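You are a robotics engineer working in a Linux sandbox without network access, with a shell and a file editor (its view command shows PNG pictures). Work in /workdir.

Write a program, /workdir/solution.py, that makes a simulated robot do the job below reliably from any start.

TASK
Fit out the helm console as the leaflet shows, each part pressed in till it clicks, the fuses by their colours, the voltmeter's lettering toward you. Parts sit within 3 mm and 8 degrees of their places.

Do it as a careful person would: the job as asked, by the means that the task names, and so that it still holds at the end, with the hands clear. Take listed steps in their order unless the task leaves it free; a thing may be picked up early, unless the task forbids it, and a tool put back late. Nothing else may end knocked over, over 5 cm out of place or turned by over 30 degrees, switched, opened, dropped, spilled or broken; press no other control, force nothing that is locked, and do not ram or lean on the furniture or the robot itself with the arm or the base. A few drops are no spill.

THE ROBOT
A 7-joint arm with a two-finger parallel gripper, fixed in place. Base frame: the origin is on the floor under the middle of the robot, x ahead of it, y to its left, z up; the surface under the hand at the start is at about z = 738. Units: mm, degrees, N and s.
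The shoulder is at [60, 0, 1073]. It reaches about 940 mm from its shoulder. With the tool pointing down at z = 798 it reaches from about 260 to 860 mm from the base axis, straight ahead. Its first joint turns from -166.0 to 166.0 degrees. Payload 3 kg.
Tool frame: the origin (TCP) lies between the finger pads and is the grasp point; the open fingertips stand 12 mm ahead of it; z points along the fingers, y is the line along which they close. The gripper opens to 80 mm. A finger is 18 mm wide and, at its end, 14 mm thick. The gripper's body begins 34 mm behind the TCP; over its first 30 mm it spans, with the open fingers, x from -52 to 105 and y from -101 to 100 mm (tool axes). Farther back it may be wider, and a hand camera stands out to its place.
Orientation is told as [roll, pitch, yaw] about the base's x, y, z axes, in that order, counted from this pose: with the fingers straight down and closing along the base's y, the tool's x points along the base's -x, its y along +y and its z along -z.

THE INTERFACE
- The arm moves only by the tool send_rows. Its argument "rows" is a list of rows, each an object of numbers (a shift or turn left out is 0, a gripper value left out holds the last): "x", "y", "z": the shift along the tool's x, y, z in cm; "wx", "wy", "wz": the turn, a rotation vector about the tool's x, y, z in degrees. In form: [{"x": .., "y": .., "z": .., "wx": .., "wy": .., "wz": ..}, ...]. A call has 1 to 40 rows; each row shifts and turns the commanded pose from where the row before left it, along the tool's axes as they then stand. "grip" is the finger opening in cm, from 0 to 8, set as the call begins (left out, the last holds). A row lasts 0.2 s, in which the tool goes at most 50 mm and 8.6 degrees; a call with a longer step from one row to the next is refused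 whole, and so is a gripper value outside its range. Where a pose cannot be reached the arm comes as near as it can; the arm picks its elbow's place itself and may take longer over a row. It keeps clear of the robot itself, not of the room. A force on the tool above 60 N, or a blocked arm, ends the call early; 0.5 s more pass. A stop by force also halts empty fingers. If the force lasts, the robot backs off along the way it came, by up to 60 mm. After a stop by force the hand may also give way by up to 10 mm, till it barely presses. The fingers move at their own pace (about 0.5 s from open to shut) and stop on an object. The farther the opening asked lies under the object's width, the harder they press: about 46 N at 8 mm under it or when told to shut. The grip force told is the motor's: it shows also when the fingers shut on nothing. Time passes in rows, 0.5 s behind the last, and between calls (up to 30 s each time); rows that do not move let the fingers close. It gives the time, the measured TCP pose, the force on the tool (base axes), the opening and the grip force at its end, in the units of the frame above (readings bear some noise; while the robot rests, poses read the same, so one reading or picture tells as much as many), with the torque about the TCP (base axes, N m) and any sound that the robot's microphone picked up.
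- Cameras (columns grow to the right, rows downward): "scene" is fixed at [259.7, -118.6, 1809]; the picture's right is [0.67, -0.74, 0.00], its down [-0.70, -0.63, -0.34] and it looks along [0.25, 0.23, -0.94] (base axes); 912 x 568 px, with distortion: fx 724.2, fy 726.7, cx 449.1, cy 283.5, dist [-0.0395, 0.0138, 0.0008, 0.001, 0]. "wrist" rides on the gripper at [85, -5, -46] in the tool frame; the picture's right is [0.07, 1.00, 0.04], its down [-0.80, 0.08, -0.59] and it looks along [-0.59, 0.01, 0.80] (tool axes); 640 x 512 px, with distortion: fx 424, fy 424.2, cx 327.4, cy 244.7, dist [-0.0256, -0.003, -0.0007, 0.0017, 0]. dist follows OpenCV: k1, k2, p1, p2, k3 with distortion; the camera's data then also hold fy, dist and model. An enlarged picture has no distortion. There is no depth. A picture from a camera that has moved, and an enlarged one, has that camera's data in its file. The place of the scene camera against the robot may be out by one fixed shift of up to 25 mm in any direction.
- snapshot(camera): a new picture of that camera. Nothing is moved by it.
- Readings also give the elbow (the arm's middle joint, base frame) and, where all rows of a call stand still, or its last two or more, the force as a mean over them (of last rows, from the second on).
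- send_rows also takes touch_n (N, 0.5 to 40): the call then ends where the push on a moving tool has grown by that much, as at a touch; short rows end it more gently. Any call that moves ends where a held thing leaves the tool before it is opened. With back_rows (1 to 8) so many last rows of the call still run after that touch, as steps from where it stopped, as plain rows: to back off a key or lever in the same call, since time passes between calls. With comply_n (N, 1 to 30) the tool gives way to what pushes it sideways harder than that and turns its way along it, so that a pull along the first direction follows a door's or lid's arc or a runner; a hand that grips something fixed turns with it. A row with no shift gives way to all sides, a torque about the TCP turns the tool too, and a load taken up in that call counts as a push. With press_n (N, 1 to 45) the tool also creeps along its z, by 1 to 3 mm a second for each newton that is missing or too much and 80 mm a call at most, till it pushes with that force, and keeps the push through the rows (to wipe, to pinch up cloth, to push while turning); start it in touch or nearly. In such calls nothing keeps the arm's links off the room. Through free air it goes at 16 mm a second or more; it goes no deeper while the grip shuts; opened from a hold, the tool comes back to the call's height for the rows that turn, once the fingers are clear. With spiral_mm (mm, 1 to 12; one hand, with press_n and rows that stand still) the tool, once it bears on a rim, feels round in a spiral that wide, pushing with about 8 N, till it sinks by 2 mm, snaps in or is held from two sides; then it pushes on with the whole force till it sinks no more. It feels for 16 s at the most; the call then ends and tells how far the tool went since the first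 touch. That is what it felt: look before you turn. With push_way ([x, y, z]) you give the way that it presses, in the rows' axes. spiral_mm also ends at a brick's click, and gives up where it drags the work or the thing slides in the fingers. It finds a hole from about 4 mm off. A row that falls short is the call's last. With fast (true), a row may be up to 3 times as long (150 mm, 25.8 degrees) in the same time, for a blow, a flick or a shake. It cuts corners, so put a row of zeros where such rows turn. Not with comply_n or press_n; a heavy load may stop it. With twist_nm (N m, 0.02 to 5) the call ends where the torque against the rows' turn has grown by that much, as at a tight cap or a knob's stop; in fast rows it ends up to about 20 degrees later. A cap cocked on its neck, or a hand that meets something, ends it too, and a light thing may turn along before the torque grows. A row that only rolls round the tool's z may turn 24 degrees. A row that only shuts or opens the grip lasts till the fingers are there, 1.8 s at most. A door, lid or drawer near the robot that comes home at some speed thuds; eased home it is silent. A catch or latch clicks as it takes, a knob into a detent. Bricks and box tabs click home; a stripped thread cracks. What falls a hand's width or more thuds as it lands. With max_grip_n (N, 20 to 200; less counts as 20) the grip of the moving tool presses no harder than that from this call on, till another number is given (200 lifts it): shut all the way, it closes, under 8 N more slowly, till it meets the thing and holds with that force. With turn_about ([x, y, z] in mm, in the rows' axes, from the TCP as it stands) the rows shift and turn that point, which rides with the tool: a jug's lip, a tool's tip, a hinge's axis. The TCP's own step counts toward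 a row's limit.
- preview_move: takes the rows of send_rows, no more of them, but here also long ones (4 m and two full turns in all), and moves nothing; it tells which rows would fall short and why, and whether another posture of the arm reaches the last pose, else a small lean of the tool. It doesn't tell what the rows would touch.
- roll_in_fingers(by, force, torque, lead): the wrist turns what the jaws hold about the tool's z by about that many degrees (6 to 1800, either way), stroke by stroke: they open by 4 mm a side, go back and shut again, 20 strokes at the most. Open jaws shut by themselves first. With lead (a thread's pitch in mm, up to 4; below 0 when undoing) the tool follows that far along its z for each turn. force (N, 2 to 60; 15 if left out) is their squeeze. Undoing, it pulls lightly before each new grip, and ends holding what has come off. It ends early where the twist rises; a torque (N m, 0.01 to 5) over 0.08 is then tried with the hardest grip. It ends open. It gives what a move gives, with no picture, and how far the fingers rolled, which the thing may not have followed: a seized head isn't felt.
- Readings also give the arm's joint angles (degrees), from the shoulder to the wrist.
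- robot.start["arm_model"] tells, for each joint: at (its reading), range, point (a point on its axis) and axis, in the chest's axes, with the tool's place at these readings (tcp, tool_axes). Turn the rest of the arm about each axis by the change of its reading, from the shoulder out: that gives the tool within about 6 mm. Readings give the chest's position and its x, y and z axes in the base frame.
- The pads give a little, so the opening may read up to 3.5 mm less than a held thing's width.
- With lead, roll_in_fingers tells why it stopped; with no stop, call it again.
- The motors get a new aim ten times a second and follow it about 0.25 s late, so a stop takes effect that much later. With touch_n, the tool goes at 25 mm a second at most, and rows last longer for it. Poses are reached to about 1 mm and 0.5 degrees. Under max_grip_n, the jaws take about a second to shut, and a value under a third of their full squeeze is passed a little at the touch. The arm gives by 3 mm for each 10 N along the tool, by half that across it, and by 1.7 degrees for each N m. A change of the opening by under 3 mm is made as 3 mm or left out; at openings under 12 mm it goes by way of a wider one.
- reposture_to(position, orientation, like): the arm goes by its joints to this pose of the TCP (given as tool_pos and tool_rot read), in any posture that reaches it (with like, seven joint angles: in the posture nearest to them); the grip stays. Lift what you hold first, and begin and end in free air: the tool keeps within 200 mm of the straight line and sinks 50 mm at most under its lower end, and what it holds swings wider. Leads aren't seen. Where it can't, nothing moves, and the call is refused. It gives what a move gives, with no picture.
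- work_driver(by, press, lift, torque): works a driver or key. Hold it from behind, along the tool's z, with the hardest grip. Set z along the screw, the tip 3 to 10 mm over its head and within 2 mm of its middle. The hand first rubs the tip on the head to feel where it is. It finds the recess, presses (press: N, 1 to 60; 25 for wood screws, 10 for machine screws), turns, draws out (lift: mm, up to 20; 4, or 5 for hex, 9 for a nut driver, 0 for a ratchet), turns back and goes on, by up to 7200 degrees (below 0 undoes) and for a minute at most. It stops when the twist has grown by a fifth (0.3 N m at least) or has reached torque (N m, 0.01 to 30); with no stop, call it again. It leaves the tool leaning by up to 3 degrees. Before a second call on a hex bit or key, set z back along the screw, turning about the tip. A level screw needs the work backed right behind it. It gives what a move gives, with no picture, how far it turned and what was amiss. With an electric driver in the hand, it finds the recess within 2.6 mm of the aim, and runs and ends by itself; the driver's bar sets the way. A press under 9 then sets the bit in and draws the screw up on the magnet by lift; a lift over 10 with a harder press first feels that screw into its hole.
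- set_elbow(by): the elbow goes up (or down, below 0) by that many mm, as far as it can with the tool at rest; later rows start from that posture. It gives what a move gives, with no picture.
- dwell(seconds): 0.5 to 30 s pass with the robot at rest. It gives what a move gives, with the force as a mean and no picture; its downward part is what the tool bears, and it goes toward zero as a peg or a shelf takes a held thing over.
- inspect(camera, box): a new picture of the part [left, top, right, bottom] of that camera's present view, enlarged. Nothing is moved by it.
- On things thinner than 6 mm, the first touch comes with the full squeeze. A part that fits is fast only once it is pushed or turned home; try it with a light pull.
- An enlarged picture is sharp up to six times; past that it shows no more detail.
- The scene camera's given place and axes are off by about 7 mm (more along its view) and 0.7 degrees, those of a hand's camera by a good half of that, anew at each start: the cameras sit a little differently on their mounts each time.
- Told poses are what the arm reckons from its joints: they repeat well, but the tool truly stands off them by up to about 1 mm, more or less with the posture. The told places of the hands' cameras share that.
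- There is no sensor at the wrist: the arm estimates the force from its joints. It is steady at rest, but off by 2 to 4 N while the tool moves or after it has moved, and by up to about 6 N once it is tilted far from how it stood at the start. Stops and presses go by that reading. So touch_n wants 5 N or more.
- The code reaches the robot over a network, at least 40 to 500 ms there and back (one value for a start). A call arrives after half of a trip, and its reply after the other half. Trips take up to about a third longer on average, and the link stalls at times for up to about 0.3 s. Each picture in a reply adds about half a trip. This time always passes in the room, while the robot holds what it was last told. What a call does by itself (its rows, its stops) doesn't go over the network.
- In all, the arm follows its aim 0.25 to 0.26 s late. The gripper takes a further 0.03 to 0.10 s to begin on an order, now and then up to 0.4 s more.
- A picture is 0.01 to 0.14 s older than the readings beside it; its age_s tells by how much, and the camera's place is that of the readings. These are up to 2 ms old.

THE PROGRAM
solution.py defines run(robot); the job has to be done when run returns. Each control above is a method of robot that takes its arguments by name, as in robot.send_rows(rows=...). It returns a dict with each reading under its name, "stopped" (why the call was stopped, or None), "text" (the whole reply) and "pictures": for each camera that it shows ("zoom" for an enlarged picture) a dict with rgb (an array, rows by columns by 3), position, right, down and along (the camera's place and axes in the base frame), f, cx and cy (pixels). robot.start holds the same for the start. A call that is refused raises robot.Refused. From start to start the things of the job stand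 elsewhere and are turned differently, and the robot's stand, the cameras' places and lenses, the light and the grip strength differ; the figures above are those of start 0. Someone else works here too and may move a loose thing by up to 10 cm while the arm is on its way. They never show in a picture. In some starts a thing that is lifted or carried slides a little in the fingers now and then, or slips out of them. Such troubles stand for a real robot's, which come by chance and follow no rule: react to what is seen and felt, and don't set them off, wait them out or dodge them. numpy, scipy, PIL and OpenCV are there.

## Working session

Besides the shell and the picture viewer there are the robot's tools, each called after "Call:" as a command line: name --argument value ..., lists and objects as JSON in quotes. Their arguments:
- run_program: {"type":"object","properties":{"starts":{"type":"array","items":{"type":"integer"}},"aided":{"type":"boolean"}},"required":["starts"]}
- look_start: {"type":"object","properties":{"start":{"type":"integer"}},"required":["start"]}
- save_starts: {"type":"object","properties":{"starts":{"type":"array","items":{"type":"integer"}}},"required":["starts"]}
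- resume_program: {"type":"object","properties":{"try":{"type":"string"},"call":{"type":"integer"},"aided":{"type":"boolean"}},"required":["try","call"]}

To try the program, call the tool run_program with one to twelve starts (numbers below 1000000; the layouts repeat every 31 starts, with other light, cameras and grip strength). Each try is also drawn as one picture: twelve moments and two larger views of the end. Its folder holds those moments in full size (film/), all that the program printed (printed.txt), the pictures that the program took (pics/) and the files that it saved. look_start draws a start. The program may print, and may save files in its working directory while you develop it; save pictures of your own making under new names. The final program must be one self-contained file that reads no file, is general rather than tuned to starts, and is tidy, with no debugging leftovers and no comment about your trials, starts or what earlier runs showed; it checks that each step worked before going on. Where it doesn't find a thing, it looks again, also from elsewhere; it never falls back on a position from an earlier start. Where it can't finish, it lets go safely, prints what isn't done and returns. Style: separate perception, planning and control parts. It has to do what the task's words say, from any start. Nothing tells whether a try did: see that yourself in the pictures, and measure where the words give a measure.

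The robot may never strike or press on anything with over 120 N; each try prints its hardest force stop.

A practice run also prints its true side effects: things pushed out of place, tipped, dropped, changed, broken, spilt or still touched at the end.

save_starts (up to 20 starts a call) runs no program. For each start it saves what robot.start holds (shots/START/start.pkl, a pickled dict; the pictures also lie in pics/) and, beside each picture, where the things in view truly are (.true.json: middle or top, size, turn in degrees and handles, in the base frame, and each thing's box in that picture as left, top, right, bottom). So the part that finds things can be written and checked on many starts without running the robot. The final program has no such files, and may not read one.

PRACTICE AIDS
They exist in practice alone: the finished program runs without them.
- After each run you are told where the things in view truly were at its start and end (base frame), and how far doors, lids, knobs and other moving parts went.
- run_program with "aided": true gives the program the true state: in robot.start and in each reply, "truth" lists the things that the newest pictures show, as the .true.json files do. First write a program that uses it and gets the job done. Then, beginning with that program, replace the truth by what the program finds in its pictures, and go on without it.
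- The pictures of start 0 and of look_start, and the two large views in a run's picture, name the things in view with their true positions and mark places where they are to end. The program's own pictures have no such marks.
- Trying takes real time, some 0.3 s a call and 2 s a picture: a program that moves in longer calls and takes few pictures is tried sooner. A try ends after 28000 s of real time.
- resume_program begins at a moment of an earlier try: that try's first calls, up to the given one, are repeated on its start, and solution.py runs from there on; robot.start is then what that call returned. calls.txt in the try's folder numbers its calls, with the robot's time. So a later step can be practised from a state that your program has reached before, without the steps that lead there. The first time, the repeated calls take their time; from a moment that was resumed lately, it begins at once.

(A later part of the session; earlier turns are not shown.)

```bash
cd /workdir && cat src/h_job.py
```

```text
from g_arm import *  # BUILD-DROP
from f_grasps import *  # BUILD-DROP


# ======================================================================================
# Control: looking over the bench
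# ======================================================================================

class Scout:
    """Carries the camera about, to measure the console and the room and to find the parts."""

    def __init__(self, arm):
        self.arm, self.bench, self.first_guess = arm, None, None

    def motion(self):
        return Motion(self.arm.model, Obstacles.of(self.bench) if self.bench else self.first_guess)

    def travel(self, posture):
        """Goes to a posture by a clear route."""
        route = self.motion().route(self.arm.joints, posture, self.arm.gap, self.arm.load())
        try:
            if route is None:
                raise NoWay('no clear way was found')
            for stop in route:
                self.arm.swing(stop)
        except NoWay:
            self.arm.model.barred.append(posture)
            raise

    def look(self, eye, target, spin=0.0):
        """A picture of a target from as near a wanted place as the arm gets, or None."""
        postures = self.motion().viewpoints(self.arm.camera, target, np.linalg.norm(eye - target),
                                            eye - target, spin)
        for posture in itertools.islice(postures, 6):
            with contextlib.suppress(NoWay):
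                self.travel(posture)
                return self.arm.look()
        return None

    def stand_back(self, bearing):
        """Holds the hand high and near the robot, with the camera facing a bearing."""
        tool = (shift(self.arm.model.shoulder[:2], ROUGH_TABLE_Z + 430) @ turn(Z, bearing)
                @ shift(400, 0, 0) @ turn(Y, 12) @ TOOL_DOWN)
        for posture in self.arm.model.postures(tool)[:1]:
            self.arm.swing(posture)

    def sightings(self):
        """The console's rough pose and scale, as seen from one bearing after another."""
        scene, shoulder = View(self.arm.robot.start['pictures']['scene']), self.arm.model.shoulder
        aim = heading(scene.on_level(scene.centre, ROUGH_TABLE_Z) - shoulder)
        self.stand_back(heading(self.arm.pose[:3, 3] - shoulder))
        for side in (0, 15, -15, 30, -30, 45):
            self.stand_back(aim + side)
            if found := find_console(self.arm.look(), ROUGH_TABLE_Z):
                yield found

    def measure_bench(self):
        """Finds the console, calibrates the camera on it and measures the room."""
        def pictures(*wanted):
            views = [self.look(apply(console, eye), apply(console, target), spin)
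                     for eye, target, spin in wanted]
            return [view for view in views if view]

        for console, scale in self.sightings():
            self.first_guess = Obstacles(console[2, 3] - PANEL[2], [
                box_around(CONSOLE.points * scale, console),
                box_around(block(700, 300, -PANEL[2], 220, (0, 340)), console)])
            views = pictures(((0, -40, 400), (0, 0, 0), 0), ((-40, -40, 330), (0, 0, 0), -80),
                             ((-70, -70, 190), (-20, 0, 0), -35), ((70, -70, 190), (20, 0, 0), 35),
                             ((40, -40, 330), (0, 0, 0), 80))
            if len(views) < 3:
                continue
            console, scale, mount, agreement = calibrate(
                views, console, scale, (24, 20, 16, 12, 10, 8, 6, 4, 3, 2, 1, 1))
            if agreement > 0.62:
                self.arm.mount = mount
                views += pictures(((60, -120, 420), (380, 0, -40), 0),
                                  ((0, -120, 400), (0, 260, 20), 0),
                                  ((-60, -120, 420), (-420, 0, -40), 0))
                self.bench = Bench(console, scale, views)
                return
        raise Setback('the console was not found')

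    def scan(self, point, height=300, aside=(0, 0)):
        """Looks down on a point of the table and takes note of what lies there."""
        target = np.array([*point[:2], self.bench.table_z])
        view = self.look(target + self.bench.table[:3, :3] @ (*aside, height), target)
        if view:
            self.bench.update(view, self.arm.look)

    def survey(self, height=400, aside=(0, 0)):
        """The scans that cover the table patch by patch."""
        room, spacing = self.bench.room, 0.7 * height
        low, high = room.low + spacing / 2, room.high - (spacing / 2, 270)
        xs, ys = (np.linspace(a, b, round((b - a) / spacing) + 1) for a, b in zip(low, high))
        return [(apply(self.bench.table, (x, y, 0)), height, aside)
                for column, x in enumerate(xs) for y in ys[::-1 if column % 2 else 1]]

    def search(self, seat):
        """Seeks a missing part: all over the table, among the doubtful things, then closer."""
        def second_looks():
            for thing in list(self.bench.loose):
                if thing.score < SURE and thing.shape.radius < 110 or not (thing.kind and thing.kind.holds):
                    thing.score = thing.sight = 0.0
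                    yield thing.middle, 240

        scans = itertools.chain(self.survey(400, (-60, 60)), second_looks(), self.survey(280, (60, 0)))
        while self.bench.is_short_of(seat) and (scan := next(scans, None)):
            self.scan(*scan)


# ======================================================================================
# Control: taking, carrying and pressing in one part
# ======================================================================================

class Fitter:
    """Carries out the planner's moves, checking each step by eye and by feel."""

    def __init__(self, arm, scout):
        self.arm, self.scout, self.bench = arm, scout, scout.bench

    def back_out(self):
        self.arm.move(shift(PICK_HOVER * way_out(self.arm.aim)) @ self.arm.aim)

    def hover_over(self, thing, posture, opening):
        """Brings the hand over a part and makes sure that the part is still there."""
        arm, bench = self.arm, self.bench
        arm.grip(opening)
        self.scout.travel(posture)
        bench.update(arm.look(), arm.look)
        if thing not in bench.loose or not bench.confirm(thing, arm.look):
            raise Setback('the part is not as it was seen')

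    def reach(self, thing, tool):
        """Goes in to a tool pose at a part, and makes sure once more that it has not moved."""
        arm, seen = self.arm, thing.middle
        if arm.move(shift(25 * way_out(tool)) @ tool, 5, touch_n=8):
            arm.move(tool, 3, touch_n=7)
        if apart(arm.pose, tool)[0] > 2.5:
            self.back_out()
            raise Setback('the fingers met something')
        sight_line = unit(seen - (arm.pose @ arm.camera)[:3, 3])
        if (not self.bench.confirm(thing, arm.look)
                or np.linalg.norm(np.cross(thing.middle - seen, sight_line)) > 3):
            self.back_out()
            raise Setback('the part has moved')

    def drag(self, thing, drag):
        arm, bench, seen = self.arm, self.bench, thing.middle
        self.hover_over(thing, drag.posture, 0)
        tool = shift(thing.middle - seen) @ drag.tool
        self.reach(thing, shift(0, 0, 12) @ tool)
        missed = arm.move(shift(0, 0, -8) @ tool, 1.5, touch_n=6)
        if missed or apply(arm.pose, finger_points(0))[:, 2].min() < bench.table_z + 2:
            self.back_out()
            raise Setback('the fingertips missed the part')
        bend, start = 7 * arm.model.give(arm.joints, Z), arm.pose
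        arm.move(nudged(arm.aim, -bend), 1)
        arm.move(shift(drag.way) @ arm.aim, 5, touch_n=20)
        arm.move(nudged(arm.aim, 2 * bend), 2)
        self.back_out()
        bench.loose.remove(thing)
        self.scout.scan(thing.middle + difference(start, arm.pose)[:3] - PICK_HOVER * way_out(tool))

    def take(self, planner, carry):
        arm, thing, grasp = self.arm, planner.thing, carry.grasp
        self.hover_over(thing, carry.pick.posture, carry.pick.opening)
        stop = planner.renewed().on_table(thing.pose, grasp, margin=0.7)
        if not stop:
            raise Setback('there is no room for the hand')
        arm.grip(stop.opening)
        tool, pose = thing.pose @ grasp.tool, thing.pose
        self.reach(thing, shift(0, 0, 3 * grasp.on_table) @ tool)
        if grasp.on_table:
            arm.rise(-10, 1, touch_n=6)
            pose = shift(0, 0, arm.pose[2, 3] - tool[2, 3]) @ pose
        arm.grip(0, 22 if thing.kind.soft else 200)
        if not (-8 if thing.kind.soft else -4) < arm.gap - grasp.width < 1.5 or arm.gap < 0.7:
            arm.grip(stop.opening)
            self.back_out()
            raise Setback('the grasp missed')
        error = difference(np.eye(4), inverse(arm.pose) @ pose @ grasp.tool) * (1, 0, 1, 0, 1, 0)
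        self.bench.loose.remove(thing)
        arm.hold(Thing(thing.kind, thing.shape, twist(error) @ inverse(grasp.tool), thing.colour))
        self.check_hold()
        arm.rise(10, 5)
        arm.move(shift(PICK_HOVER * way_out(tool)) @ tool)

    def check_hold(self):
        """Sees how the part lies in the fingers now."""
        arm, held = self.arm, self.arm.held
        if not arm.holds():
            raise Setback('the part slipped out of the fingers')
        view = arm.look(apply(arm.pose, held.middle), held.shape.radius + 5, past_load=False)
        pose, agreement = fit_in_hand(view, held.shape, arm.pose @ held.pose, arm.pose, held.score)
        if agreement > 0.4:
            held.pose, held.score = inverse(arm.pose) @ pose, agreement

    def set_down(self, stop):
        arm, bench, held = self.arm, self.bench, self.arm.held
        self.scout.travel(stop.posture)
        bench.update(arm.look(), arm.look)
        self.check_hold()
        tool, obstacles = stop.pose @ inverse(held.pose), Obstacles.of(bench)
        if obstacles.gap(apply(tool, finger_points(round(stop.opening)))) < 0:
            raise Setback('something lies where the part was to be set down')
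        if arm.move(shift(0, 0, 10) @ tool, 5, touch_n=8):
            arm.move(shift(0, 0, -6) @ tool, 1.5, touch_n=6)
        bench.add(replace(held, pose=stop.pose, score=SURE))
        arm.release(stop.opening)
        self.back_out()

    def sight_console(self):
        """The shift from the console as it is known to the console as the camera sees it from
        here, which cancels the arm's error."""
        view, bench = self.arm.look(), self.bench
        view.blockers += [(thing.shape, thing.pose) for thing in bench.fitted]
        pose, agreement = fit_pose(view, bench.shape, bench.console, (1, 1, 0.7, 0.1, 0.1, 0.2),
                                   (2.5, 1.5, 1, 0.7), count=1500, pivot=self.arm.pose[:3, 3])
        return pose @ inverse(bench.console) if agreement > 0.4 else np.eye(4)

    def line_up(self, planner, grasp):
        """Brings the held part over its seat; gives the stop there and the tool's pose at home."""
        arm, held = self.arm, self.arm.held
        for _ in range(4):
            if np.any(np.greater(apart(held.pose, inverse(grasp.tool)), (2.5, 4))):
                grasp = replace(grasp, tool=inverse(held.pose))
            if not (stop := planner.at_seat(grasp)):
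                break
            self.scout.travel(stop.posture)
            correction, before = self.sight_console(), held.pose
            self.check_hold()
            if np.all(np.less(apart(held.pose, before), (2.5, 4))):
                return stop, correction @ stop.pose @ inverse(held.pose)
        raise Setback('the part has slid too far in the fingers')

    def insert(self, planner, grasp):
        """Sets the held part into its seat, and presses it as far home as the grasp allows."""
        arm, seat, kind, clicks = self.arm, planner.seat, planner.kind, self.arm.clicks
        for first_push in (15, 22, 30):
            stop, tool = self.line_up(planner, grasp)
            lowest = tool[2, 3] + (stop.proud + 0.4 if stop.proud else -2.5)
            if arm.move(shift(0, 0, kind.entry + 8) @ tool, 5, touch_n=9):
                arm.move(shift(0, 0, stop.proud - 1) @ tool, 1.5, touch_n=7)
            if not arm.holds():
                raise Setback('the part slipped out of the fingers')
            if arm.clicks == clicks:
                arm.push(first_push if kind.stands else 44, lowest)
            if arm.pose[2, 3] - tool[2, 3] < kind.entry - 1.8:
                if arm.clicks == clicks and kind.stands and not stop.proud:
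                    arm.push(48, lowest)
                seat.part = replace(arm.held, pose=stop.pose)
                arm.release(stop.opening)
                self.back_out()
                seat.done = arm.clicks > clicks
                return
            arm.move(shift(0, 0, PLACE_HOVER) @ tool)
        raise Setback('the part does not enter its seat')

    def press(self, seat, force):
        """Presses a part home from straight above.

        A part that cannot stand by itself is taken by its sides, which keeps it upright; the
        others are pressed with the shut fingertips.
        """
        arm, kind = self.arm, seat.kind
        stop = PartPlanner(arm.model, self.bench, seat.part, seat).to_press(arm.joints)
        if not stop:
            raise Setback('there is no room to press')
        arm.grip(stop.opening)
        self.scout.travel(stop.posture)
        tool, clicks = self.sight_console() @ stop.pose, arm.clicks
        arm.move(shift(0, 0, kind.entry + (4 if kind.stands else -1)) @ tool, 4, touch_n=8)
        if not kind.stands:
            arm.grip(0, 20)
            arm.grip(0)
        arm.move(shift(0, 0, -2) @ tool, 1.5, touch_n=7)
        if arm.clicks == clicks:
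            arm.push(force, tool[2, 3] - 3)
        arm.grip(stop.opening)
        self.back_out()
        seat.done = arm.clicks > clicks


# ======================================================================================
# Control: the job
# ======================================================================================

class Job:
    """Fills the seats in the leaflet's order, looking again and trying anew after a setback."""

    ATTEMPTS = 14

    def __init__(self, robot):
        self.arm = Arm(robot)
        self.scout = Scout(self.arm)
        self.scout.measure_bench()
        self.bench, self.fitter = self.scout.bench, Fitter(self.arm, self.scout)
        self.hints = []         # points of the table that need a new look
        self.shunned = []       # tool poses in which taking a part has failed
        self.origin = None      # the stop at which the held part was taken
        for scan in self.scout.survey():
            self.scout.scan(*scan)

    def work(self):
        for step in self.bench.steps:
            for seat in step:
                self.fill(seat)
            if not all(seat.done for seat in step):
                return

    def fill(self, seat):
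        for _ in range(self.ATTEMPTS):
            try:
                if seat.done or not self.attempt(seat):
                    return
            except Setback as setback:
                print(f'{seat}: {setback}')

    def attempt(self, seat):
        """Makes one move towards filling a seat; tells whether there was one to make."""
        self.free_hand()
        while self.hints:
            self.scout.scan(self.hints.pop())
        if not seat.part:
            self.scout.search(seat)
            if not (planned := next_move(self.arm.model, self.bench, seat, self.shunned)):
                return False
            self.carry_out(*planned)
        for force in (50, 56):
            if seat.part and not seat.done:
                self.fitter.press(seat, force)
        if seat.part and not seat.done:
            self.hints, seat.part = [seat.part.middle], None
            raise Setback('it did not click')
        return True

    def carry_out(self, move, planner):
        thing = planner.thing
        try:
            if isinstance(move, Drag):
                self.fitter.drag(thing, move)
                return
            self.origin = move.pick
            self.fitter.take(planner, move)
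        except Setback:
            if thing in self.bench.loose:
                self.bench.loose.remove(thing)
                self.shunned.append(move.tool)
            self.hints.append(thing.middle)
            raise
        if move.to_seat:
            self.fitter.insert(planner, move.grasp)
        else:
            self.fitter.set_down(move.place)

    def free_hand(self):
        """Puts a part that is still held back where it lay, or notes where it was lost."""
        arm = self.arm
        if arm.holds():
            self.fitter.set_down(self.origin)
        elif arm.held:
            arm.held = None
            self.hints.append(arm.pose[:3, 3])
            arm.rise(40)

    def leave(self):
        """Lets go of all, and takes the hand clear."""
        with contextlib.suppress(Setback):
            self.free_hand()
        if self.arm.holds():
            self.arm.rise(self.bench.table_z - self.arm.pose[2, 3], 5, touch_n=6)
            self.arm.release(self.arm.gap + 8)
            self.fitter.back_out()
        middle = self.bench.console[:3, 3]
        self.scout.look(middle + 330 * Z, middle)

    def report(self):
        left = [str(seat) for seat in self.bench.seats if not seat.done]
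        print('Not fitted: ' + ', '.join(left) if left else 'All parts have clicked home.')


def run(robot):
    try:
        job = Job(robot)
    except Setback as setback:
        print(f'Nothing is fitted: {setback}')
        return
    job.work()
    job.leave()
    job.report()
```

```bash
cd /workdir && cat src/a_geometry.py src/b_kit.py
```

```text
"""Fits out the helm console in the leaflet's order.

The file has five parts: geometry, the kit's shapes, perception, planning and control.
Lengths are in mm, angles in degrees; a pose is a 4 x 4 matrix in the base frame.
"""
import contextlib
import functools
import itertools
from dataclasses import dataclass, replace

import cv2
import numpy as np
from scipy import ndimage
from scipy.sparse.csgraph import dijkstra
from scipy.spatial import ConvexHull, KDTree
from scipy.spatial.transform import Rotation

# ======================================================================================
# Geometry
# ======================================================================================

X, Y, Z = np.eye(3)


def unit(v):
    v = np.asarray(v, float)
    return v / np.maximum(np.linalg.norm(v, axis=-1, keepdims=True), 1e-12)


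def pose_of(rotation=np.eye(3), position=(0, 0, 0)):
    pose = np.eye(4)
    pose[:3, :3], pose[:3, 3] = rotation, position
    return pose


def shift(*offset):
    return pose_of(position=np.hstack(offset))


def turn(axis, degrees):
    return pose_of(Rotation.from_rotvec(unit(axis) * degrees, degrees=True).as_matrix())


def twist(six):
    """The pose of a shift (first three numbers) and a rotation vector (last three)."""
    return pose_of(Rotation.from_rotvec(six[3:6], degrees=True).as_matrix(), six[:3])


def inverse(pose):
    return pose_of(pose[:3, :3].T, -pose[:3, :3].T @ pose[:3, 3])


def apply(pose, points):
    return np.asarray(points, float) @ pose[:3, :3].T + pose[:3, 3]


def nudged(pose, six):
    """The pose shifted, and turned about its own origin, along the base axes."""
    return pose_of(twist(six)[:3, :3] @ pose[:3, :3], pose[:3, 3] + six[:3])


def difference(start, end):
    """The six numbers with which nudged() takes start to end."""
    spin = Rotation.from_matrix(end[:3, :3] @ start[:3, :3].T).as_rotvec(degrees=True)
    return np.hstack([end[:3, 3] - start[:3, 3], spin])


def apart(a, b):
    """Distance and angle between two poses."""
    six = difference(a, b)
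    return np.linalg.norm(six[:3]), np.linalg.norm(six[3:])


def heading(v):
    return np.degrees(np.arctan2(v[1], v[0]))


def angle_between(a, b):
    return np.degrees(np.arccos(np.clip(unit(a) @ unit(b), -1, 1)))


def rectangle(width, depth, z, at=(0, 0)):
    signs = np.array([(-1, -1), (1, -1), (1, 1), (-1, 1)])
    return np.c_[signs * (width / 2, depth / 2) + at, np.full(4, z)]


def circle(diameter, z, at=(0, 0), corners=32):
    a = np.linspace(0, 2 * np.pi, corners, endpoint=False)
    return np.c_[np.c_[np.cos(a), np.sin(a)] * diameter / 2 + at, np.full(corners, z)]


def block(width, depth, low, high, at=(0, 0), radius=0.0):
    """Corner points of an upright box, its edges rounded by radius."""
    core = np.vstack([rectangle(width - 2 * radius, depth - 2 * radius, z, at)
                      for z in (low + radius, high - radius)])
    if not radius:
        return core
    octant = unit([v for v in itertools.product(range(5), repeat=3)
                   if sum(v) == min(4, 1 + round(radius * 1.3))])
    outward = np.sign(core - core.mean(0))
    return (core[:, None] + radius * outward[:, None] * octant).reshape(-1, 3)


def barrel(*rings, at=(0, 0)):
    """Corner points of an upright round body, from (diameter, z) pairs."""
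    return np.vstack([circle(diameter, z, at) for diameter, z in rings])


def box_around(points, pose=np.eye(4), margin=0.0):
    """The box (pose, half sizes) around points that are given in a frame."""
    low, high = points.min(0), points.max(0)
    return pose @ shift((low + high) / 2), (high - low) / 2 + margin


class Shape:
    """A rigid thing made of convex solids, with flat outlines (holes, labels) on its faces."""

    def __init__(self, solids, outlines=()):
        self.solids, self.outlines = list(solids), list(outlines)
        self.points = np.vstack(self.solids + self.outlines)
        self.planes, edges, normals, first = [], [], [], 0
        for solid in self.solids:
            hull = ConvexHull(solid)
            self.planes.append(np.unique(hull.equations.round(5), axis=0))
            for face, neighbours in enumerate(hull.neighbors):
                for corner, other in enumerate(neighbours):
                    pair = hull.equations[[face, other], :3]
                    if face < other and pair[0] @ pair[1] < 0.9999:
                        edges.append(first + np.delete(hull.simplices[face], corner))
                        normals.append(pair)
            first += len(solid)
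        for ring in self.outlines:
            normal = unit(np.cross(ring[1] - ring[0], ring[2] - ring[1]))
            edges += [(first + k, first + (k + 1) % len(ring)) for k in range(len(ring))]
            normals += [(normal, normal)] * len(ring)
            first += len(ring)
        self.edges, self.normals = np.array(edges), np.array(normals)
        bend = np.sum(self.normals[:, 0] * self.normals[:, 1], axis=1)
        self.sharp = (bend < 0.6) | (bend > 0.9999)
        self.low, self.high = self.points.min(0), self.points.max(0)
        self.middle = (self.low + self.high) / 2
        self.radius = np.linalg.norm(self.points - self.middle, axis=1).max()
        self.balls = np.array([(*s.mean(0), np.linalg.norm(s - s.mean(0), axis=1).max())
                               for s in self.solids])

    def scaled(self, factor):
        return Shape([s * factor for s in self.solids], [o * factor for o in self.outlines])

    def hides(self, points, eye):
        """Which points this shape hides from the eye (all in the shape's frame)."""
        hidden = np.zeros(len(points), bool)
        if not len(points):
            return hidden
        middle = points.mean(0)
        span, off_ray = np.linalg.norm(points - middle, axis=1).max(), self.balls[:, :3] - middle
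        off_ray -= np.outer(np.maximum(off_ray @ unit(eye - middle), 0), unit(eye - middle))
        for near in np.flatnonzero(np.linalg.norm(off_ray, axis=1) < span + self.balls[:, 3]):
            planes = self.planes[near]
            outside = points @ planes[:, :3].T + planes[:, 3] + 0.04
            rate = (eye - points) @ planes[:, :3].T + 1e-12
            crossing = -outside / rate
            enters = np.where(rate < 0, crossing, 0).max(1, initial=0)
            leaves = np.where(rate > 0, crossing, 1).min(1, initial=1)
            hidden |= enters < leaves
        return hidden

    def seen_edges(self, eye, count):
        """Evenly spread samples of the edges seen from the eye: (edge number, share along it)."""
        a, b = self.points[self.edges.T]
        facing = np.einsum('eki,ei->ek', self.normals, eye - a) > 0
        shown = np.flatnonzero((facing[:, 0] != facing[:, 1]) | (self.sharp & facing[:, 0]))
        length = np.linalg.norm(np.cross(b[shown] - a[shown], unit(eye - a[shown])), axis=1)
        ends = np.cumsum(length)
        spots = (np.arange(count) + 0.5) / count * ends[-1]
        which = np.searchsorted(ends, spots)
        edge, share = shown[which], (ends[which] - spots) / length[which]
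        clear = ~self.hides(self.edge_points(edge, share)[0], eye)
        return edge[clear], share[clear]

    def edge_points(self, edge, share):
        """Places and directions of edge samples."""
        a, b = self.points[self.edges[edge].T]
        return a + share[:, None] * (b - a), unit(b - a)
from a_geometry import *  # BUILD-DROP


# ======================================================================================
# The kit at its nominal size; its true scale is measured on the console
# ======================================================================================

PANEL = (276, 196, 40)      # the console's frame: middle of the panel, x right, y back, z up
FUSE_BLOCK, MAIN_SWITCH, METER_HOLE, OUTLET_HOLE = (-52, 62), (-14, -2), (-92, 3), (97, -57)
FUSE_SLOTS = [(-100 + 24 * k, 62) for k in range(5)]
RELAY_SOCKETS = [(56, 62), (108, 62)]
POSTS = {'red': (56, 3), 'black': (108, 3)}
ROCKER_HOLES = [(-105 + 46 * k, -57) for k in range(4)]
COLOUR_MARKS = [rectangle(16, 4.1, 12.1, (x, 50.1)) for x, _ in FUSE_SLOTS]
CUT_OUTS = ([rectangle(21.8, 37.8, 0, at) for at in ROCKER_HOLES]
            + [rectangle(46.8, 27.2, 0, METER_HOLE), circle(30, 0, OUTLET_HOLE)])
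CONSOLE = Shape(
    [block(*PANEL[:2], -PANEL[2], 0), block(40, 36, 0, 13, MAIN_SWITCH),
     block(138, 38, 0, 2.2, FUSE_BLOCK), block(128, 28, 2.2, 12, FUSE_BLOCK)]
    + [block(32, 32, 0, 12, at) for at in RELAY_SOCKETS]
    + [barrel((26, 0), (26, 6), at=at) for at in POSTS.values()]
    + [barrel((6, 6), (6, 20), (4, 21), at=at) for at in POSTS.values()],
    CUT_OUTS + COLOUR_MARKS)
FEET = Shape([block(16, 24, -40, -35, (x, y)) for x in (-146, 146) for y in (-69, 69)])
LEAFLET_SIZE, LEAFLET_LEAN = (424, 304), turn(X, -30)
LEAFLET = Shape([apply(LEAFLET_LEAN, block(LEAFLET_SIZE[0], 2, 0, LEAFLET_SIZE[1]))])
CARD_SLOTS = [(-60 + 30 * k, 0, 12.3) for k in range(5)]


def spigot(width, depth, length, lead):
    """A box below z = 0 whose lower end is chamfered."""
    return np.vstack([block(width, depth, lead - length, 0),
                      rectangle(width - 3, depth - 3, -length)])


@dataclass(eq=False)
class Kind:
    """A kind of part. Its frame lies on its seat when it is fitted, with z up.

    holds: (axis along which the fingers close, solid that they take or None for the whole).
    finger_floor: how low the fingers may reach on the part while it is being fitted.
    entry: how far it travels from its first touch on the seat till it is home.
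    spins: its turns about z that look the same (0 for a round part).
    soft: whether it squashes in a hard grip.
    """
    name: str
    shape: Shape
    colours: tuple
    holds: tuple = ()
    finger_floor: float = 0
    entry: float = 0
    spins: int = 2
    soft: bool = False

    def scaled(self, factor):
        return replace(self, shape=self.shape.scaled(factor), entry=self.entry * factor,
                       finger_floor=self.finger_floor * factor)

    def twins(self):
        count = self.spins or 12
        return [turn(Z, 360 * k / count) for k in range(count)]

    @property
    def stands(self):
        """Whether its lower end is wide enough to stand on."""
        foot = self.shape.points[self.shape.points[:, 2] < self.shape.low[2] + 0.1]
        return np.ptp(foot[:, :2], axis=0).min() > 4

    def rests(self):
        """The poses in which the part can lie on a level surface at z = 0, upright first."""
        solids = self.shape.solids
        weight = np.average([(s.min(0) + s.max(0)) / 2 for s in solids], axis=0,
                            weights=[ConvexHull(s).volume for s in solids])
        points = np.vstack(solids) - weight
        planes = ConvexHull(points).equations
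        downs = [-Z]
        for *down, offset in planes[np.argsort(-planes[:, 3])]:
            across = np.linalg.svd([down])[2][1:]
            feet = (points[points @ down + offset > -0.03] @ across.T).astype(np.float32)
            if cv2.pointPolygonTest(cv2.convexHull(feet), (0, 0), True) < 0.5 or -offset > 50:
                continue
            if not self.spins:
                down = np.array([np.hypot(*down[:2]), 0, down[2]])
            if all(angle_between(twin[:3, :3] @ down, known) > 20
                   for twin in self.twins() for known in downs):
                downs.append(down)
        poses = [turn(np.cross(Z, d) if abs(d[2]) < 0.999 else Y, angle_between(d, -Z))
                 for d in downs]
        return [shift(-apply(p, self.shape.middle)[:2], -apply(p, self.shape.points)[:, 2].min())
                @ p for p in poses]


KINDS = [
    Kind('fuse', Shape([block(4.3, 18.5, 0, 10.6, radius=0.4),
                        block(5.3, 19.1, 10.6, 12.3, radius=0.4)]
                       + [block(0.85, 5.25, -6.5, 0, (0, y)) for y in (-4.65, 4.65)]),
         ('red', 'yellow', 'green', 'blue'), ((1, 0), (0, 0), (2, None)), -1.8, 6.5),
    Kind('cover', Shape([block(134.6, 34.6, 0, 27.8)], [rectangle(80, 10, 27.9)]),
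         ('clear',), ((1, 0), (2, None)), 11, 9.8),
    Kind('relay', Shape([block(27.8, 27.8, 0, 24.8, radius=1.2)]
                        + [block(6.25, 0.85, -10.6, 0, (x, y)) for x in (-6, 6) for y in (-8, 8)]),
         ('black',), ((1, 0), (0, 0), (2, None)), 3, 10.6),
    Kind('switch grip', Shape([spigot(10, 16.4, 11.2, 2), barrel((32, 0), (32, 5)),
                               block(10, 31.7, 5, 21, radius=1.9)]),
         ('red',), ((0, 2), (1, 2), (2, None)), 6, 11.2),
    Kind('voltmeter', Shape([spigot(45, 26, 19, 2.4), block(49.7, 30.8, 0, 10.3, radius=1.2)],
                            [rectangle(40, 17, 10.4, (0, 3.5))]),
         ('black',), ((1, 1), (0, 1), (2, None)), 1.2, 19, spins=1),
    Kind('boot', Shape([barrel((21, 0), (21, 13), (19.7, 16.6), (17.8, 18.5), (13, 20))]),
         ('red', 'black'), ((1, 0), (2, None)), 4, 15, spins=0, soft=True),
    Kind('rocker', Shape([spigot(20, 36, 25, 2.3), block(24, 45.8, 0, 2.5, radius=0.8),
                          block(20, 40, 2.5, 14, radius=3), block(12, 4, 14, 14.5)]),
         ('red', 'black'), ((1, 2), (0, 2), (1, 0), (0, 0), (2, None)), 3.2, 25),
    Kind('outlet', Shape([barrel((25.4, -26), (28.2, -23.6), (28.2, 0)), barrel((37, 0), (37, 3)),
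                          barrel((32, 3), (32, 14))], [circle(21, 14)]),
         ('black',), ((1, 2), (2, None)), 3.8, 26, spins=0),
    Kind('fuse card', Shape([block(160, 44, 0, 12)]), ('white',)),
]


@dataclass(eq=False)
class Seat:
    """Where a part of some kind and colour belongs, in the console's frame."""
    kind: Kind
    colour: str
    place: np.ndarray
    part: 'Thing' = None    # what has been set into it
    done: bool = False      # whether that is pressed home

    def __str__(self):
        return f'{self.colour} {self.kind.name}'

    def takes(self, part):
        return part.kind is self.kind and part.colour == self.colour


def leaflet_steps(kinds, scale, fuse_colours):
    """The seats, step by step as the leaflet lists them."""
    steps = [[('fuse', colour, at, 12) for colour, at in zip(fuse_colours, FUSE_SLOTS)][::-1],
             [('cover', 'clear', FUSE_BLOCK, 2.2)],
             [('relay', 'black', at, 12) for at in RELAY_SOCKETS],
             [('switch grip', 'red', MAIN_SWITCH, 13), ('voltmeter', 'black', METER_HOLE, 0)],
             [('boot', colour, at, 6) for colour, at in POSTS.items()],
             [('rocker', colour, at, 0)
              for colour, at in zip(('black', 'black', 'black', 'red'), ROCKER_HOLES)],
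             [('outlet', 'black', OUTLET_HOLE, 0)]]
    return [[Seat(kinds[name], colour, scale * np.array([*at, z])) for name, colour, at, z in step]
            for step in steps]
```

```bash
cd /workdir && cat src/c_vision.py src/g_arm.py
```

```text
from b_kit import *  # BUILD-DROP


# ======================================================================================
# Perception: pictures, and fitting shapes to their edges
# ======================================================================================

class View:
    """A picture without lens distortion, and the camera's pose corrected by its mount error."""

    def __init__(self, picture, mount=np.eye(4), blockers=()):
        axes = np.column_stack([picture[name] for name in ('right', 'down', 'along')])
        self.told = pose_of(Rotation.from_matrix(axes).as_matrix(), picture['position'])
        self.pose = self.told @ mount
        self.blockers = list(blockers)          # (shape, pose) of what may hide other things
        self.focal = np.array([picture['f'], picture.get('fy', picture['f'])])
        self.centre = np.array([picture['cx'], picture['cy']])
        self.rgb = np.ascontiguousarray(picture['rgb'], np.uint8)
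        self.size = np.array(self.rgb.shape[1::-1])
        if picture.get('dist') is not None:
            lens = np.diag([*self.focal, 1])
            lens[:2, 2] = self.centre
            maps = cv2.initUndistortRectifyMap(lens, np.asarray(picture['dist'], float), None,
                                               lens, self.rgb.shape[1::-1], cv2.CV_32F)
            self.rgb = cv2.remap(self.rgb, *maps, cv2.INTER_CUBIC, borderMode=cv2.BORDER_REPLICATE)
        self.smooth = cv2.GaussianBlur(self.rgb.astype(np.float32), (0, 0), 0.9)

    @property
    def eye(self):
        return self.pose[:3, 3]

    def project(self, points):
        local = apply(inverse(self.pose), points)
        return local[..., :2] / np.maximum(local[..., 2:], 1) * self.focal + self.centre

    def on_level(self, pixels, z):
        """Where the rays of these pixels meet the level z."""
        flat = (np.asarray(pixels, float) - self.centre) / self.focal
        rays = flat @ self.pose[:3, :2].T + self.pose[:3, 2]
        return self.eye + rays * (z - self.eye[2]) / np.minimum(rays[..., 2:], -1e-3)

    def pixels_per_mm(self, point):
        return self.focal[0] / max((point - self.eye) @ self.pose[:3, 2], 60)

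    def shows(self, points):
        """Which points lie in the picture and behind none of its blockers."""
        pixels = self.project(points)
        shown = np.all((pixels > 3) & (pixels < self.size - 4), axis=-1)
        for shape, pose in self.blockers:
            back = inverse(pose)
            shown[shown] = ~shape.hides(apply(back, points[shown]), apply(back, self.eye))
        return shown

    def sample(self, pixels):
        """Colours at a grid (rows x columns x 2) of pixel places."""
        return cv2.remap(self.smooth, pixels.astype(np.float32), None, cv2.INTER_LINEAR,
                         borderMode=cv2.BORDER_REPLICATE)

    def slopes(self, pixels, normals, reach):
        """Colour slope along each normal, at whole pixels from -reach - 1 to reach + 1."""
        grid = pixels[:, None] + normals[:, None] * np.arange(-reach - 2, reach + 3)[:, None]
        along = normals[:, None, ::-1] * (1, -1)
        profile = sum(self.sample(grid + k * along) for k in (-2, 0, 2)) / 3
        return np.linalg.norm(profile[:, 2:] - profile[:, :-2], axis=2) / 2


class EdgeMatch:
    """A shape's visible edge samples, each paired with the likeliest picture edge near it.

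    offsets: how far off the picture's edge lies (mm); weights: how clear it is (0 to 1);
    ways: the shift of the sample in space that follows a unit offset.
    """

    def __init__(self, view, shape, pose, reach, count, scale=1.0):
        samples = shape.seen_edges(apply(inverse(pose), view.eye) / scale, count)
        points, directions = shape.edge_points(*samples)
        points, directions = apply(pose, points * scale), directions @ pose[:3, :3].T
        shown = view.shows(points)
        self.points, directions = points[shown], directions[shown]
        self.share_shown = shown.mean() if len(shown) else 0.0
        self.offsets, self.weights, self.ways = np.zeros(0), np.zeros(0), np.zeros((0, 3))
        self.pixel = 1.0
        if not shown.any():
            return
        self.pixel = 1 / view.pixels_per_mm(self.points.mean(0))
        pixels = view.project(self.points)
        normals = unit(view.project(self.points + 0.1 * directions) - pixels)[:, ::-1] * (-1, 1)
        self.ways = self.pixel * 10 * np.column_stack(
            [np.sum((view.project(self.points + 0.1 * axis) - pixels) * normals, axis=1)
             for axis in (X, Y, Z)])
        span = max(2, int(round(reach / self.pixel)))
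        slope = view.slopes(pixels, normals, span)
        before, at, after = slope[:, :-2], slope[:, 1:-1], slope[:, 2:]
        steps = np.arange(-span, span + 1)
        clearness = np.where((at >= before) & (at > after) & (at > 1.5), at / (at + 5), 0)
        best = np.arange(len(at)), (clearness * np.exp(-0.7 * (steps / span) ** 2)).argmax(1)
        curve = np.minimum(before[best] - 2 * at[best] + after[best], -1e-6)
        self.weights = clearness[best]
        fine = np.clip(0.5 * (before[best] - after[best]) / curve, -0.5, 0.5)
        self.offsets = (steps[best[1]] + fine) * self.pixel

    def effects(self, pivot, axes):
        """Change of the offsets per mm of shift and degree of turn about the given axes."""
        levers = np.radians(np.cross(self.points - pivot, self.ways))
        return np.hstack([self.ways @ axes, levers @ axes])

    def agreement(self, tolerance):
        """The share of the samples that lie on a clear edge."""
        if not len(self.offsets):
            return 0.0
        near = np.exp(-0.5 * (self.offsets / max(tolerance, self.pixel)) ** 2)
        return float(np.mean(near * np.clip((self.weights - 0.25) / 0.25, 0, 1)))


def robust_step(effects, matches, reach, drift, spread):
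    """The change of the unknowns that best explains the offsets, outliers aside."""
    offsets = np.hstack([m.offsets for m in matches])
    weights = np.hstack([m.weights for m in matches])
    noise = max(0.2 * reach, 0.4 * np.mean([m.pixel for m in matches]))
    step = np.zeros(len(drift))
    for width in (4, 3, 2, 1.5, 1, 1):
        trust = weights / (1 + ((offsets - effects @ step) / (width * noise)) ** 2) ** 2
        weighted = effects.T * trust / (3 * noise) ** 2
        step = np.linalg.solve(weighted @ effects + np.diag(spread ** -2.0),
                               weighted @ offsets - drift / spread ** 2)
    return step


def fit_pose(view, shape, pose, spread, reaches, axes=np.eye(3), count=240, pivot=None):
    """Refines a pose on a picture's edges; gives it with its agreement (0 to 1).

    spread: how far the pose may be off along and about the axes; reaches: how far to look for
    edges in each round.
    """
    spread, drift = np.maximum(spread, 1e-3), np.zeros(6)
    pivot = apply(inverse(pose), pivot) if pivot is not None else shape.middle
    for reach in reaches:
        match, middle = EdgeMatch(view, shape, pose, reach, count), apply(pose, pivot)
        if len(match.offsets) < 8:
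            return pose, 0.0
        step = robust_step(match.effects(middle, axes), [match], reach, drift, spread)
        drift += step
        pose = shift(middle) @ twist(np.hstack([axes @ step[:3], axes @ step[3:]])) \
            @ shift(-middle) @ pose
    return pose, EdgeMatch(view, shape, pose, 0.6, count).agreement(0.25)


class Plan:
    """A picture redrawn as seen from above, on a level rectangle about a frame's origin."""

    def __init__(self, view, frame, low, high, step):
        self.view, self.frame, self.low, self.step = view, frame, np.array(low, float), step
        xs, ys = (np.arange(a, b, step) for a, b in zip(low, high))
        self.places = np.dstack(np.meshgrid(xs, ys))
        pixels = view.project(self.to_space(self.places))
        self.rgb = view.sample(pixels)
        self.seen = np.all((pixels > 2) & (pixels < view.size - 3), axis=-1)
        for shape, pose in view.blockers:
            self.seen &= ~self.outline(shape, pose)

    def to_space(self, places):
        return places @ self.frame[:3, :2].T + self.frame[:3, 3]

    def to_cells(self, points):
        """Where points in space appear in the plan, as (column, row)."""
        eye = self.view.eye
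        drop = np.maximum(eye[2] - points[..., 2:], 5)
        level = eye + (points - eye) * (eye[2] - self.frame[2, 3]) / drop
        return (apply(inverse(self.frame), level)[..., :2] - self.low) / self.step

    def outline(self, shape, pose):
        """The cells that a shape covers."""
        mask = np.zeros(self.rgb.shape[:2], np.uint8)
        cells = np.clip(self.to_cells(apply(pose, shape.points)) * 4, -3e4, 3e4)
        ends = np.cumsum([len(solid) for solid in shape.solids])
        for corners in np.split(cells.round().astype(np.int32), ends)[:-1]:
            cv2.fillConvexPoly(mask, cv2.convexHull(corners), 1, shift=2)
        return mask > 0


# ======================================================================================
# Perception: the console
# ======================================================================================

ROUGH_TABLE_Z = 738         # as the task gives it; the true height is measured


def console_pattern(scale, step):
    """The panel from above: light, with dark holes and blocks."""
    half = np.array(PANEL[:2]) / 2 - 2
    pattern = np.ones((2 * half[::-1]).astype(int), np.float32)
    for shade, rings in ((0.25, CONSOLE.solids[1:]), (0.0, CUT_OUTS)):
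        for ring in rings:
            cv2.fillConvexPoly(pattern, cv2.convexHull((ring[:, :2] + half).astype(np.int32)), shade)
    return cv2.resize(pattern, None, fx=scale / step, fy=scale / step, interpolation=cv2.INTER_AREA)


def find_console(view, table_z):
    """Seeks the console in a picture; gives its pose and scale, or None."""
    step, half = 5.0, 450
    middle = view.on_level(view.centre, table_z + PANEL[2])
    plan = Plan(view, shift(middle), (-half, -half), (half + 1, half + 1), step / 2)
    grey = plan.rgb.mean(2)
    grey = cv2.GaussianBlur(np.where(plan.seen, grey, np.median(grey)), (0, 0), 1.2)[::2, ::2]
    grey = grey + 2.0 * (np.indices(grey.shape).sum(0) % 2).astype(np.float32)
    patterns = {scale: console_pattern(scale, step) for scale in (0.88, 0.94, 1.0, 1.06, 1.12)}
    found = []
    for yaw in range(0, 360, 4):
        spin = cv2.getRotationMatrix2D((half / step, half / step), yaw, 1)
        turned = cv2.warpAffine(grey, spin, grey.shape, borderMode=cv2.BORDER_REFLECT)
        for scale, pattern in patterns.items():
            _, score, _, corner = cv2.minMaxLoc(
                cv2.matchTemplate(turned, pattern, cv2.TM_CCOEFF_NORMED))
            place = (corner + (np.array(pattern.shape[::-1]) - 1) / 2) * step - half
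            found.append((score, shift(middle) @ turn(Z, yaw) @ shift(place, 0), scale))
    score, pose, scale = max(found, key=lambda f: f[0])
    if score < 0.45:
        return None
    pose, scale, _, agreement = calibrate([view], pose, scale, (8, 6, 4, 3, 2))
    return (pose, scale) if agreement > 0.45 else None


def calibrate(views, pose, scale, reaches):
    """Fits the console's pose and scale and the camera's mount error to several pictures."""
    spread = np.array([30, 30, 8, 0.05, 0.05, 10, 3, 3, 3, 0.4, 0.4, 0.4, 0.1])
    drift = np.zeros(13)
    for reach in reaches:
        matches, effects = [], []
        for view in views:
            view.pose = view.told @ twist(drift[6:12])
            match = EdgeMatch(view, CONSOLE, pose, reach, 900, scale)
            growth = np.sum(match.ways * (match.points - pose[:3, 3]), axis=1) / scale
            effects.append(np.c_[match.effects(pose[:3, 3], np.eye(3)),
                                 -match.effects(view.eye, view.pose[:3, :3]), growth])
            matches.append(match)
        step = robust_step(np.vstack(effects), matches, reach, drift, spread)
        drift += step
        pose, scale = nudged(pose, step[:6]), scale + step[12]
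    return pose, scale, twist(drift[6:12]), min(m.agreement(0.4) for m in matches)
from e_planning import *  # BUILD-DROP


# ======================================================================================
# Control: the arm and its camera
# ======================================================================================

class Setback(Exception):
    """A step did not work; the job looks again and tries anew."""


class NoWay(Setback):
    """The arm cannot get to a posture."""


class Arm:
    """The robot's controls, in terms of poses."""

    def __init__(self, robot):
        self.robot = robot
        self.model = ArmModel(robot.start)
        self.clicks = 0
        self.held, self.held_gap = None, 0.0        # the held part's pose is in tool axes
        self._read(robot.start)
        self.aim = self.pose                        # the commanded pose
        self.lens = View(robot.start['pictures']['wrist'])
        self.told_camera = inverse(self.pose) @ self.lens.told
        self.mount = np.eye(4)

    def _read(self, reply):
        self.reply, self.pose = reply, reading_pose(reply)
        self.joints, self.gap = np.array(reply['joint angles']), reply['finger_gap']
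        self.force = np.array(reply['force'])
        self.clicks += any(sound in str(reply.get('heard')) for sound in ('click', 'snap'))
        return reply

    def move(self, target, stride=20, **options):
        """Moves the commanded pose straight to a target; tells whether it got there."""
        six, (distance, angle) = difference(self.aim, target), apart(self.aim, target)
        count = int(np.clip(np.ceil(max(distance / stride, angle / 6)), 1, 40))
        rows = []
        for k in range(count):
            axes = nudged(self.aim, six * k / count)[:3, :3]
            row = np.hstack([six[:3] @ axes / 10, six[3:] @ axes]) / count
            rows.append(dict(zip(('x', 'y', 'z', 'wx', 'wy', 'wz'), row.tolist())))
        stopped = self._read(self.robot.send_rows(rows=rows, **options))['stopped']
        if not stopped:
            self.aim = target
        elif "row's line" in stopped:
            got = difference(self.aim, self.pose)[:3] @ unit(six[:3])
            self.aim = nudged(self.aim, six * got / max(distance, 0.1))
        else:
            self.aim = self.pose
        return not stopped

    def rise(self, height, stride=20, **options):
        return self.move(shift(0, 0, height) @ self.aim, stride, **options)

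    def grip(self, gap, force=200):
        self._read(self.robot.send_rows(rows=[{'z': 0}] * 2, max_grip_n=force,
                                        grip=float(np.clip(gap, 0, FULL_GAP)) / 10))

    def push(self, force, lowest):
        """Pushes straight down till something clicks, the force is reached or the tool is at a
        height, and eases off again; tells whether it clicked.

        The aim is led aside by as much as the arm will bend, so that the push stays straight.
        """
        clicks, start, give = self.clicks, self.aim, self.model.give(self.joints, Z)
        offset, bias = start[2, 3] - self.pose[2, 3], np.clip(self.force[2], -3, 3)

        def aim(load):
            return nudged(shift(0, 0, self.pose[2, 3] + offset - start[2, 3]) @ start, -load * give)

        load = 0.0
        while self.clicks == clicks and load < force and self.pose[2, 3] > lowest:
            load = min(force, max(load + 2, self.force[2] - bias + 5))
            if not self.move(aim(load), 0.8):
                break
        self.move(aim(0), 1.5)
        return self.clicks > clicks

    def hold(self, thing):
        self.held, self.held_gap = thing, self.gap

    def holds(self):
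        return self.held is not None and self.gap > max(0.7, self.held_gap - 2.5)

    def release(self, gap):
        self.held = None
        self.grip(gap)

    def load(self):
        """Points of the held part, in tool axes."""
        if not self.held:
            return np.zeros((0, 3))
        return apply(self.held.pose, box_skin(self.held.shape, 15))

    def swing(self, goal):
        """Goes to a posture by the joints; a way that the robot refuses is taken in halves."""
        span = np.abs(goal - self.joints).max()
        if span < 0.3 or self._reposture(goal):
            return
        if span < 10:
            raise NoWay('the robot refused a move')
        self.swing((self.joints + goal) / 2)
        self.swing(goal)

    def _reposture(self, goal):
        poses = self.model.tool_poses(np.linspace(self.joints, goal, 9))
        path = poses[:, :3, 3]
        bulge = np.linalg.norm(path - np.linspace(path[0], path[-1], 9), axis=1).max()
        if bulge > 120 or path[:, 2].min() < min(path[0, 2], path[-1, 2]) - 30:
            return False
        angles = Rotation.from_matrix((poses[-1] @ TOOL_DOWN)[:3, :3]).as_euler('xyz', True)
        try:
            stopped = self._read(self.robot.reposture_to(
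                position=path[-1].tolist(), orientation=angles.tolist(), like=goal.tolist()))['stopped']
        except self.robot.Refused:
            return False
        self.aim = self.pose if stopped else poses[-1]
        if stopped:
            raise Setback(f'the arm stopped on its way: {stopped}')
        return True

    @property
    def camera(self):
        """The hand camera's pose in tool axes."""
        return self.told_camera @ self.mount

    def look(self, at=None, radius=0, past_load=True):
        """A picture from the hand's camera: the whole, or enlarged about a point."""
        fingers = [(finger_shape(self.gap), self.pose)]
        if self.held and past_load:
            fingers.append((Shape([self.load() + 2 * unit(self.load() - self.held.middle)]), self.pose))
        if at is None:
            picture = self.robot.snapshot(camera='wrist')['pictures']['wrist']
            return View(picture, self.mount, fingers)
        self.lens.pose, size = self.pose @ self.camera, self.lens.size
        half = size / 2 * np.clip(2 * radius * self.lens.pixels_per_mm(at) / size[1], 1 / 6, 1)
        middle = np.clip(self.lens.project(at), half, size - half)
        box = np.hstack([middle - half, middle + half]).round().tolist()
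        picture = self.robot.inspect(camera='wrist', box=box)['pictures']['zoom']
        return View(picture, self.mount, fingers)
```

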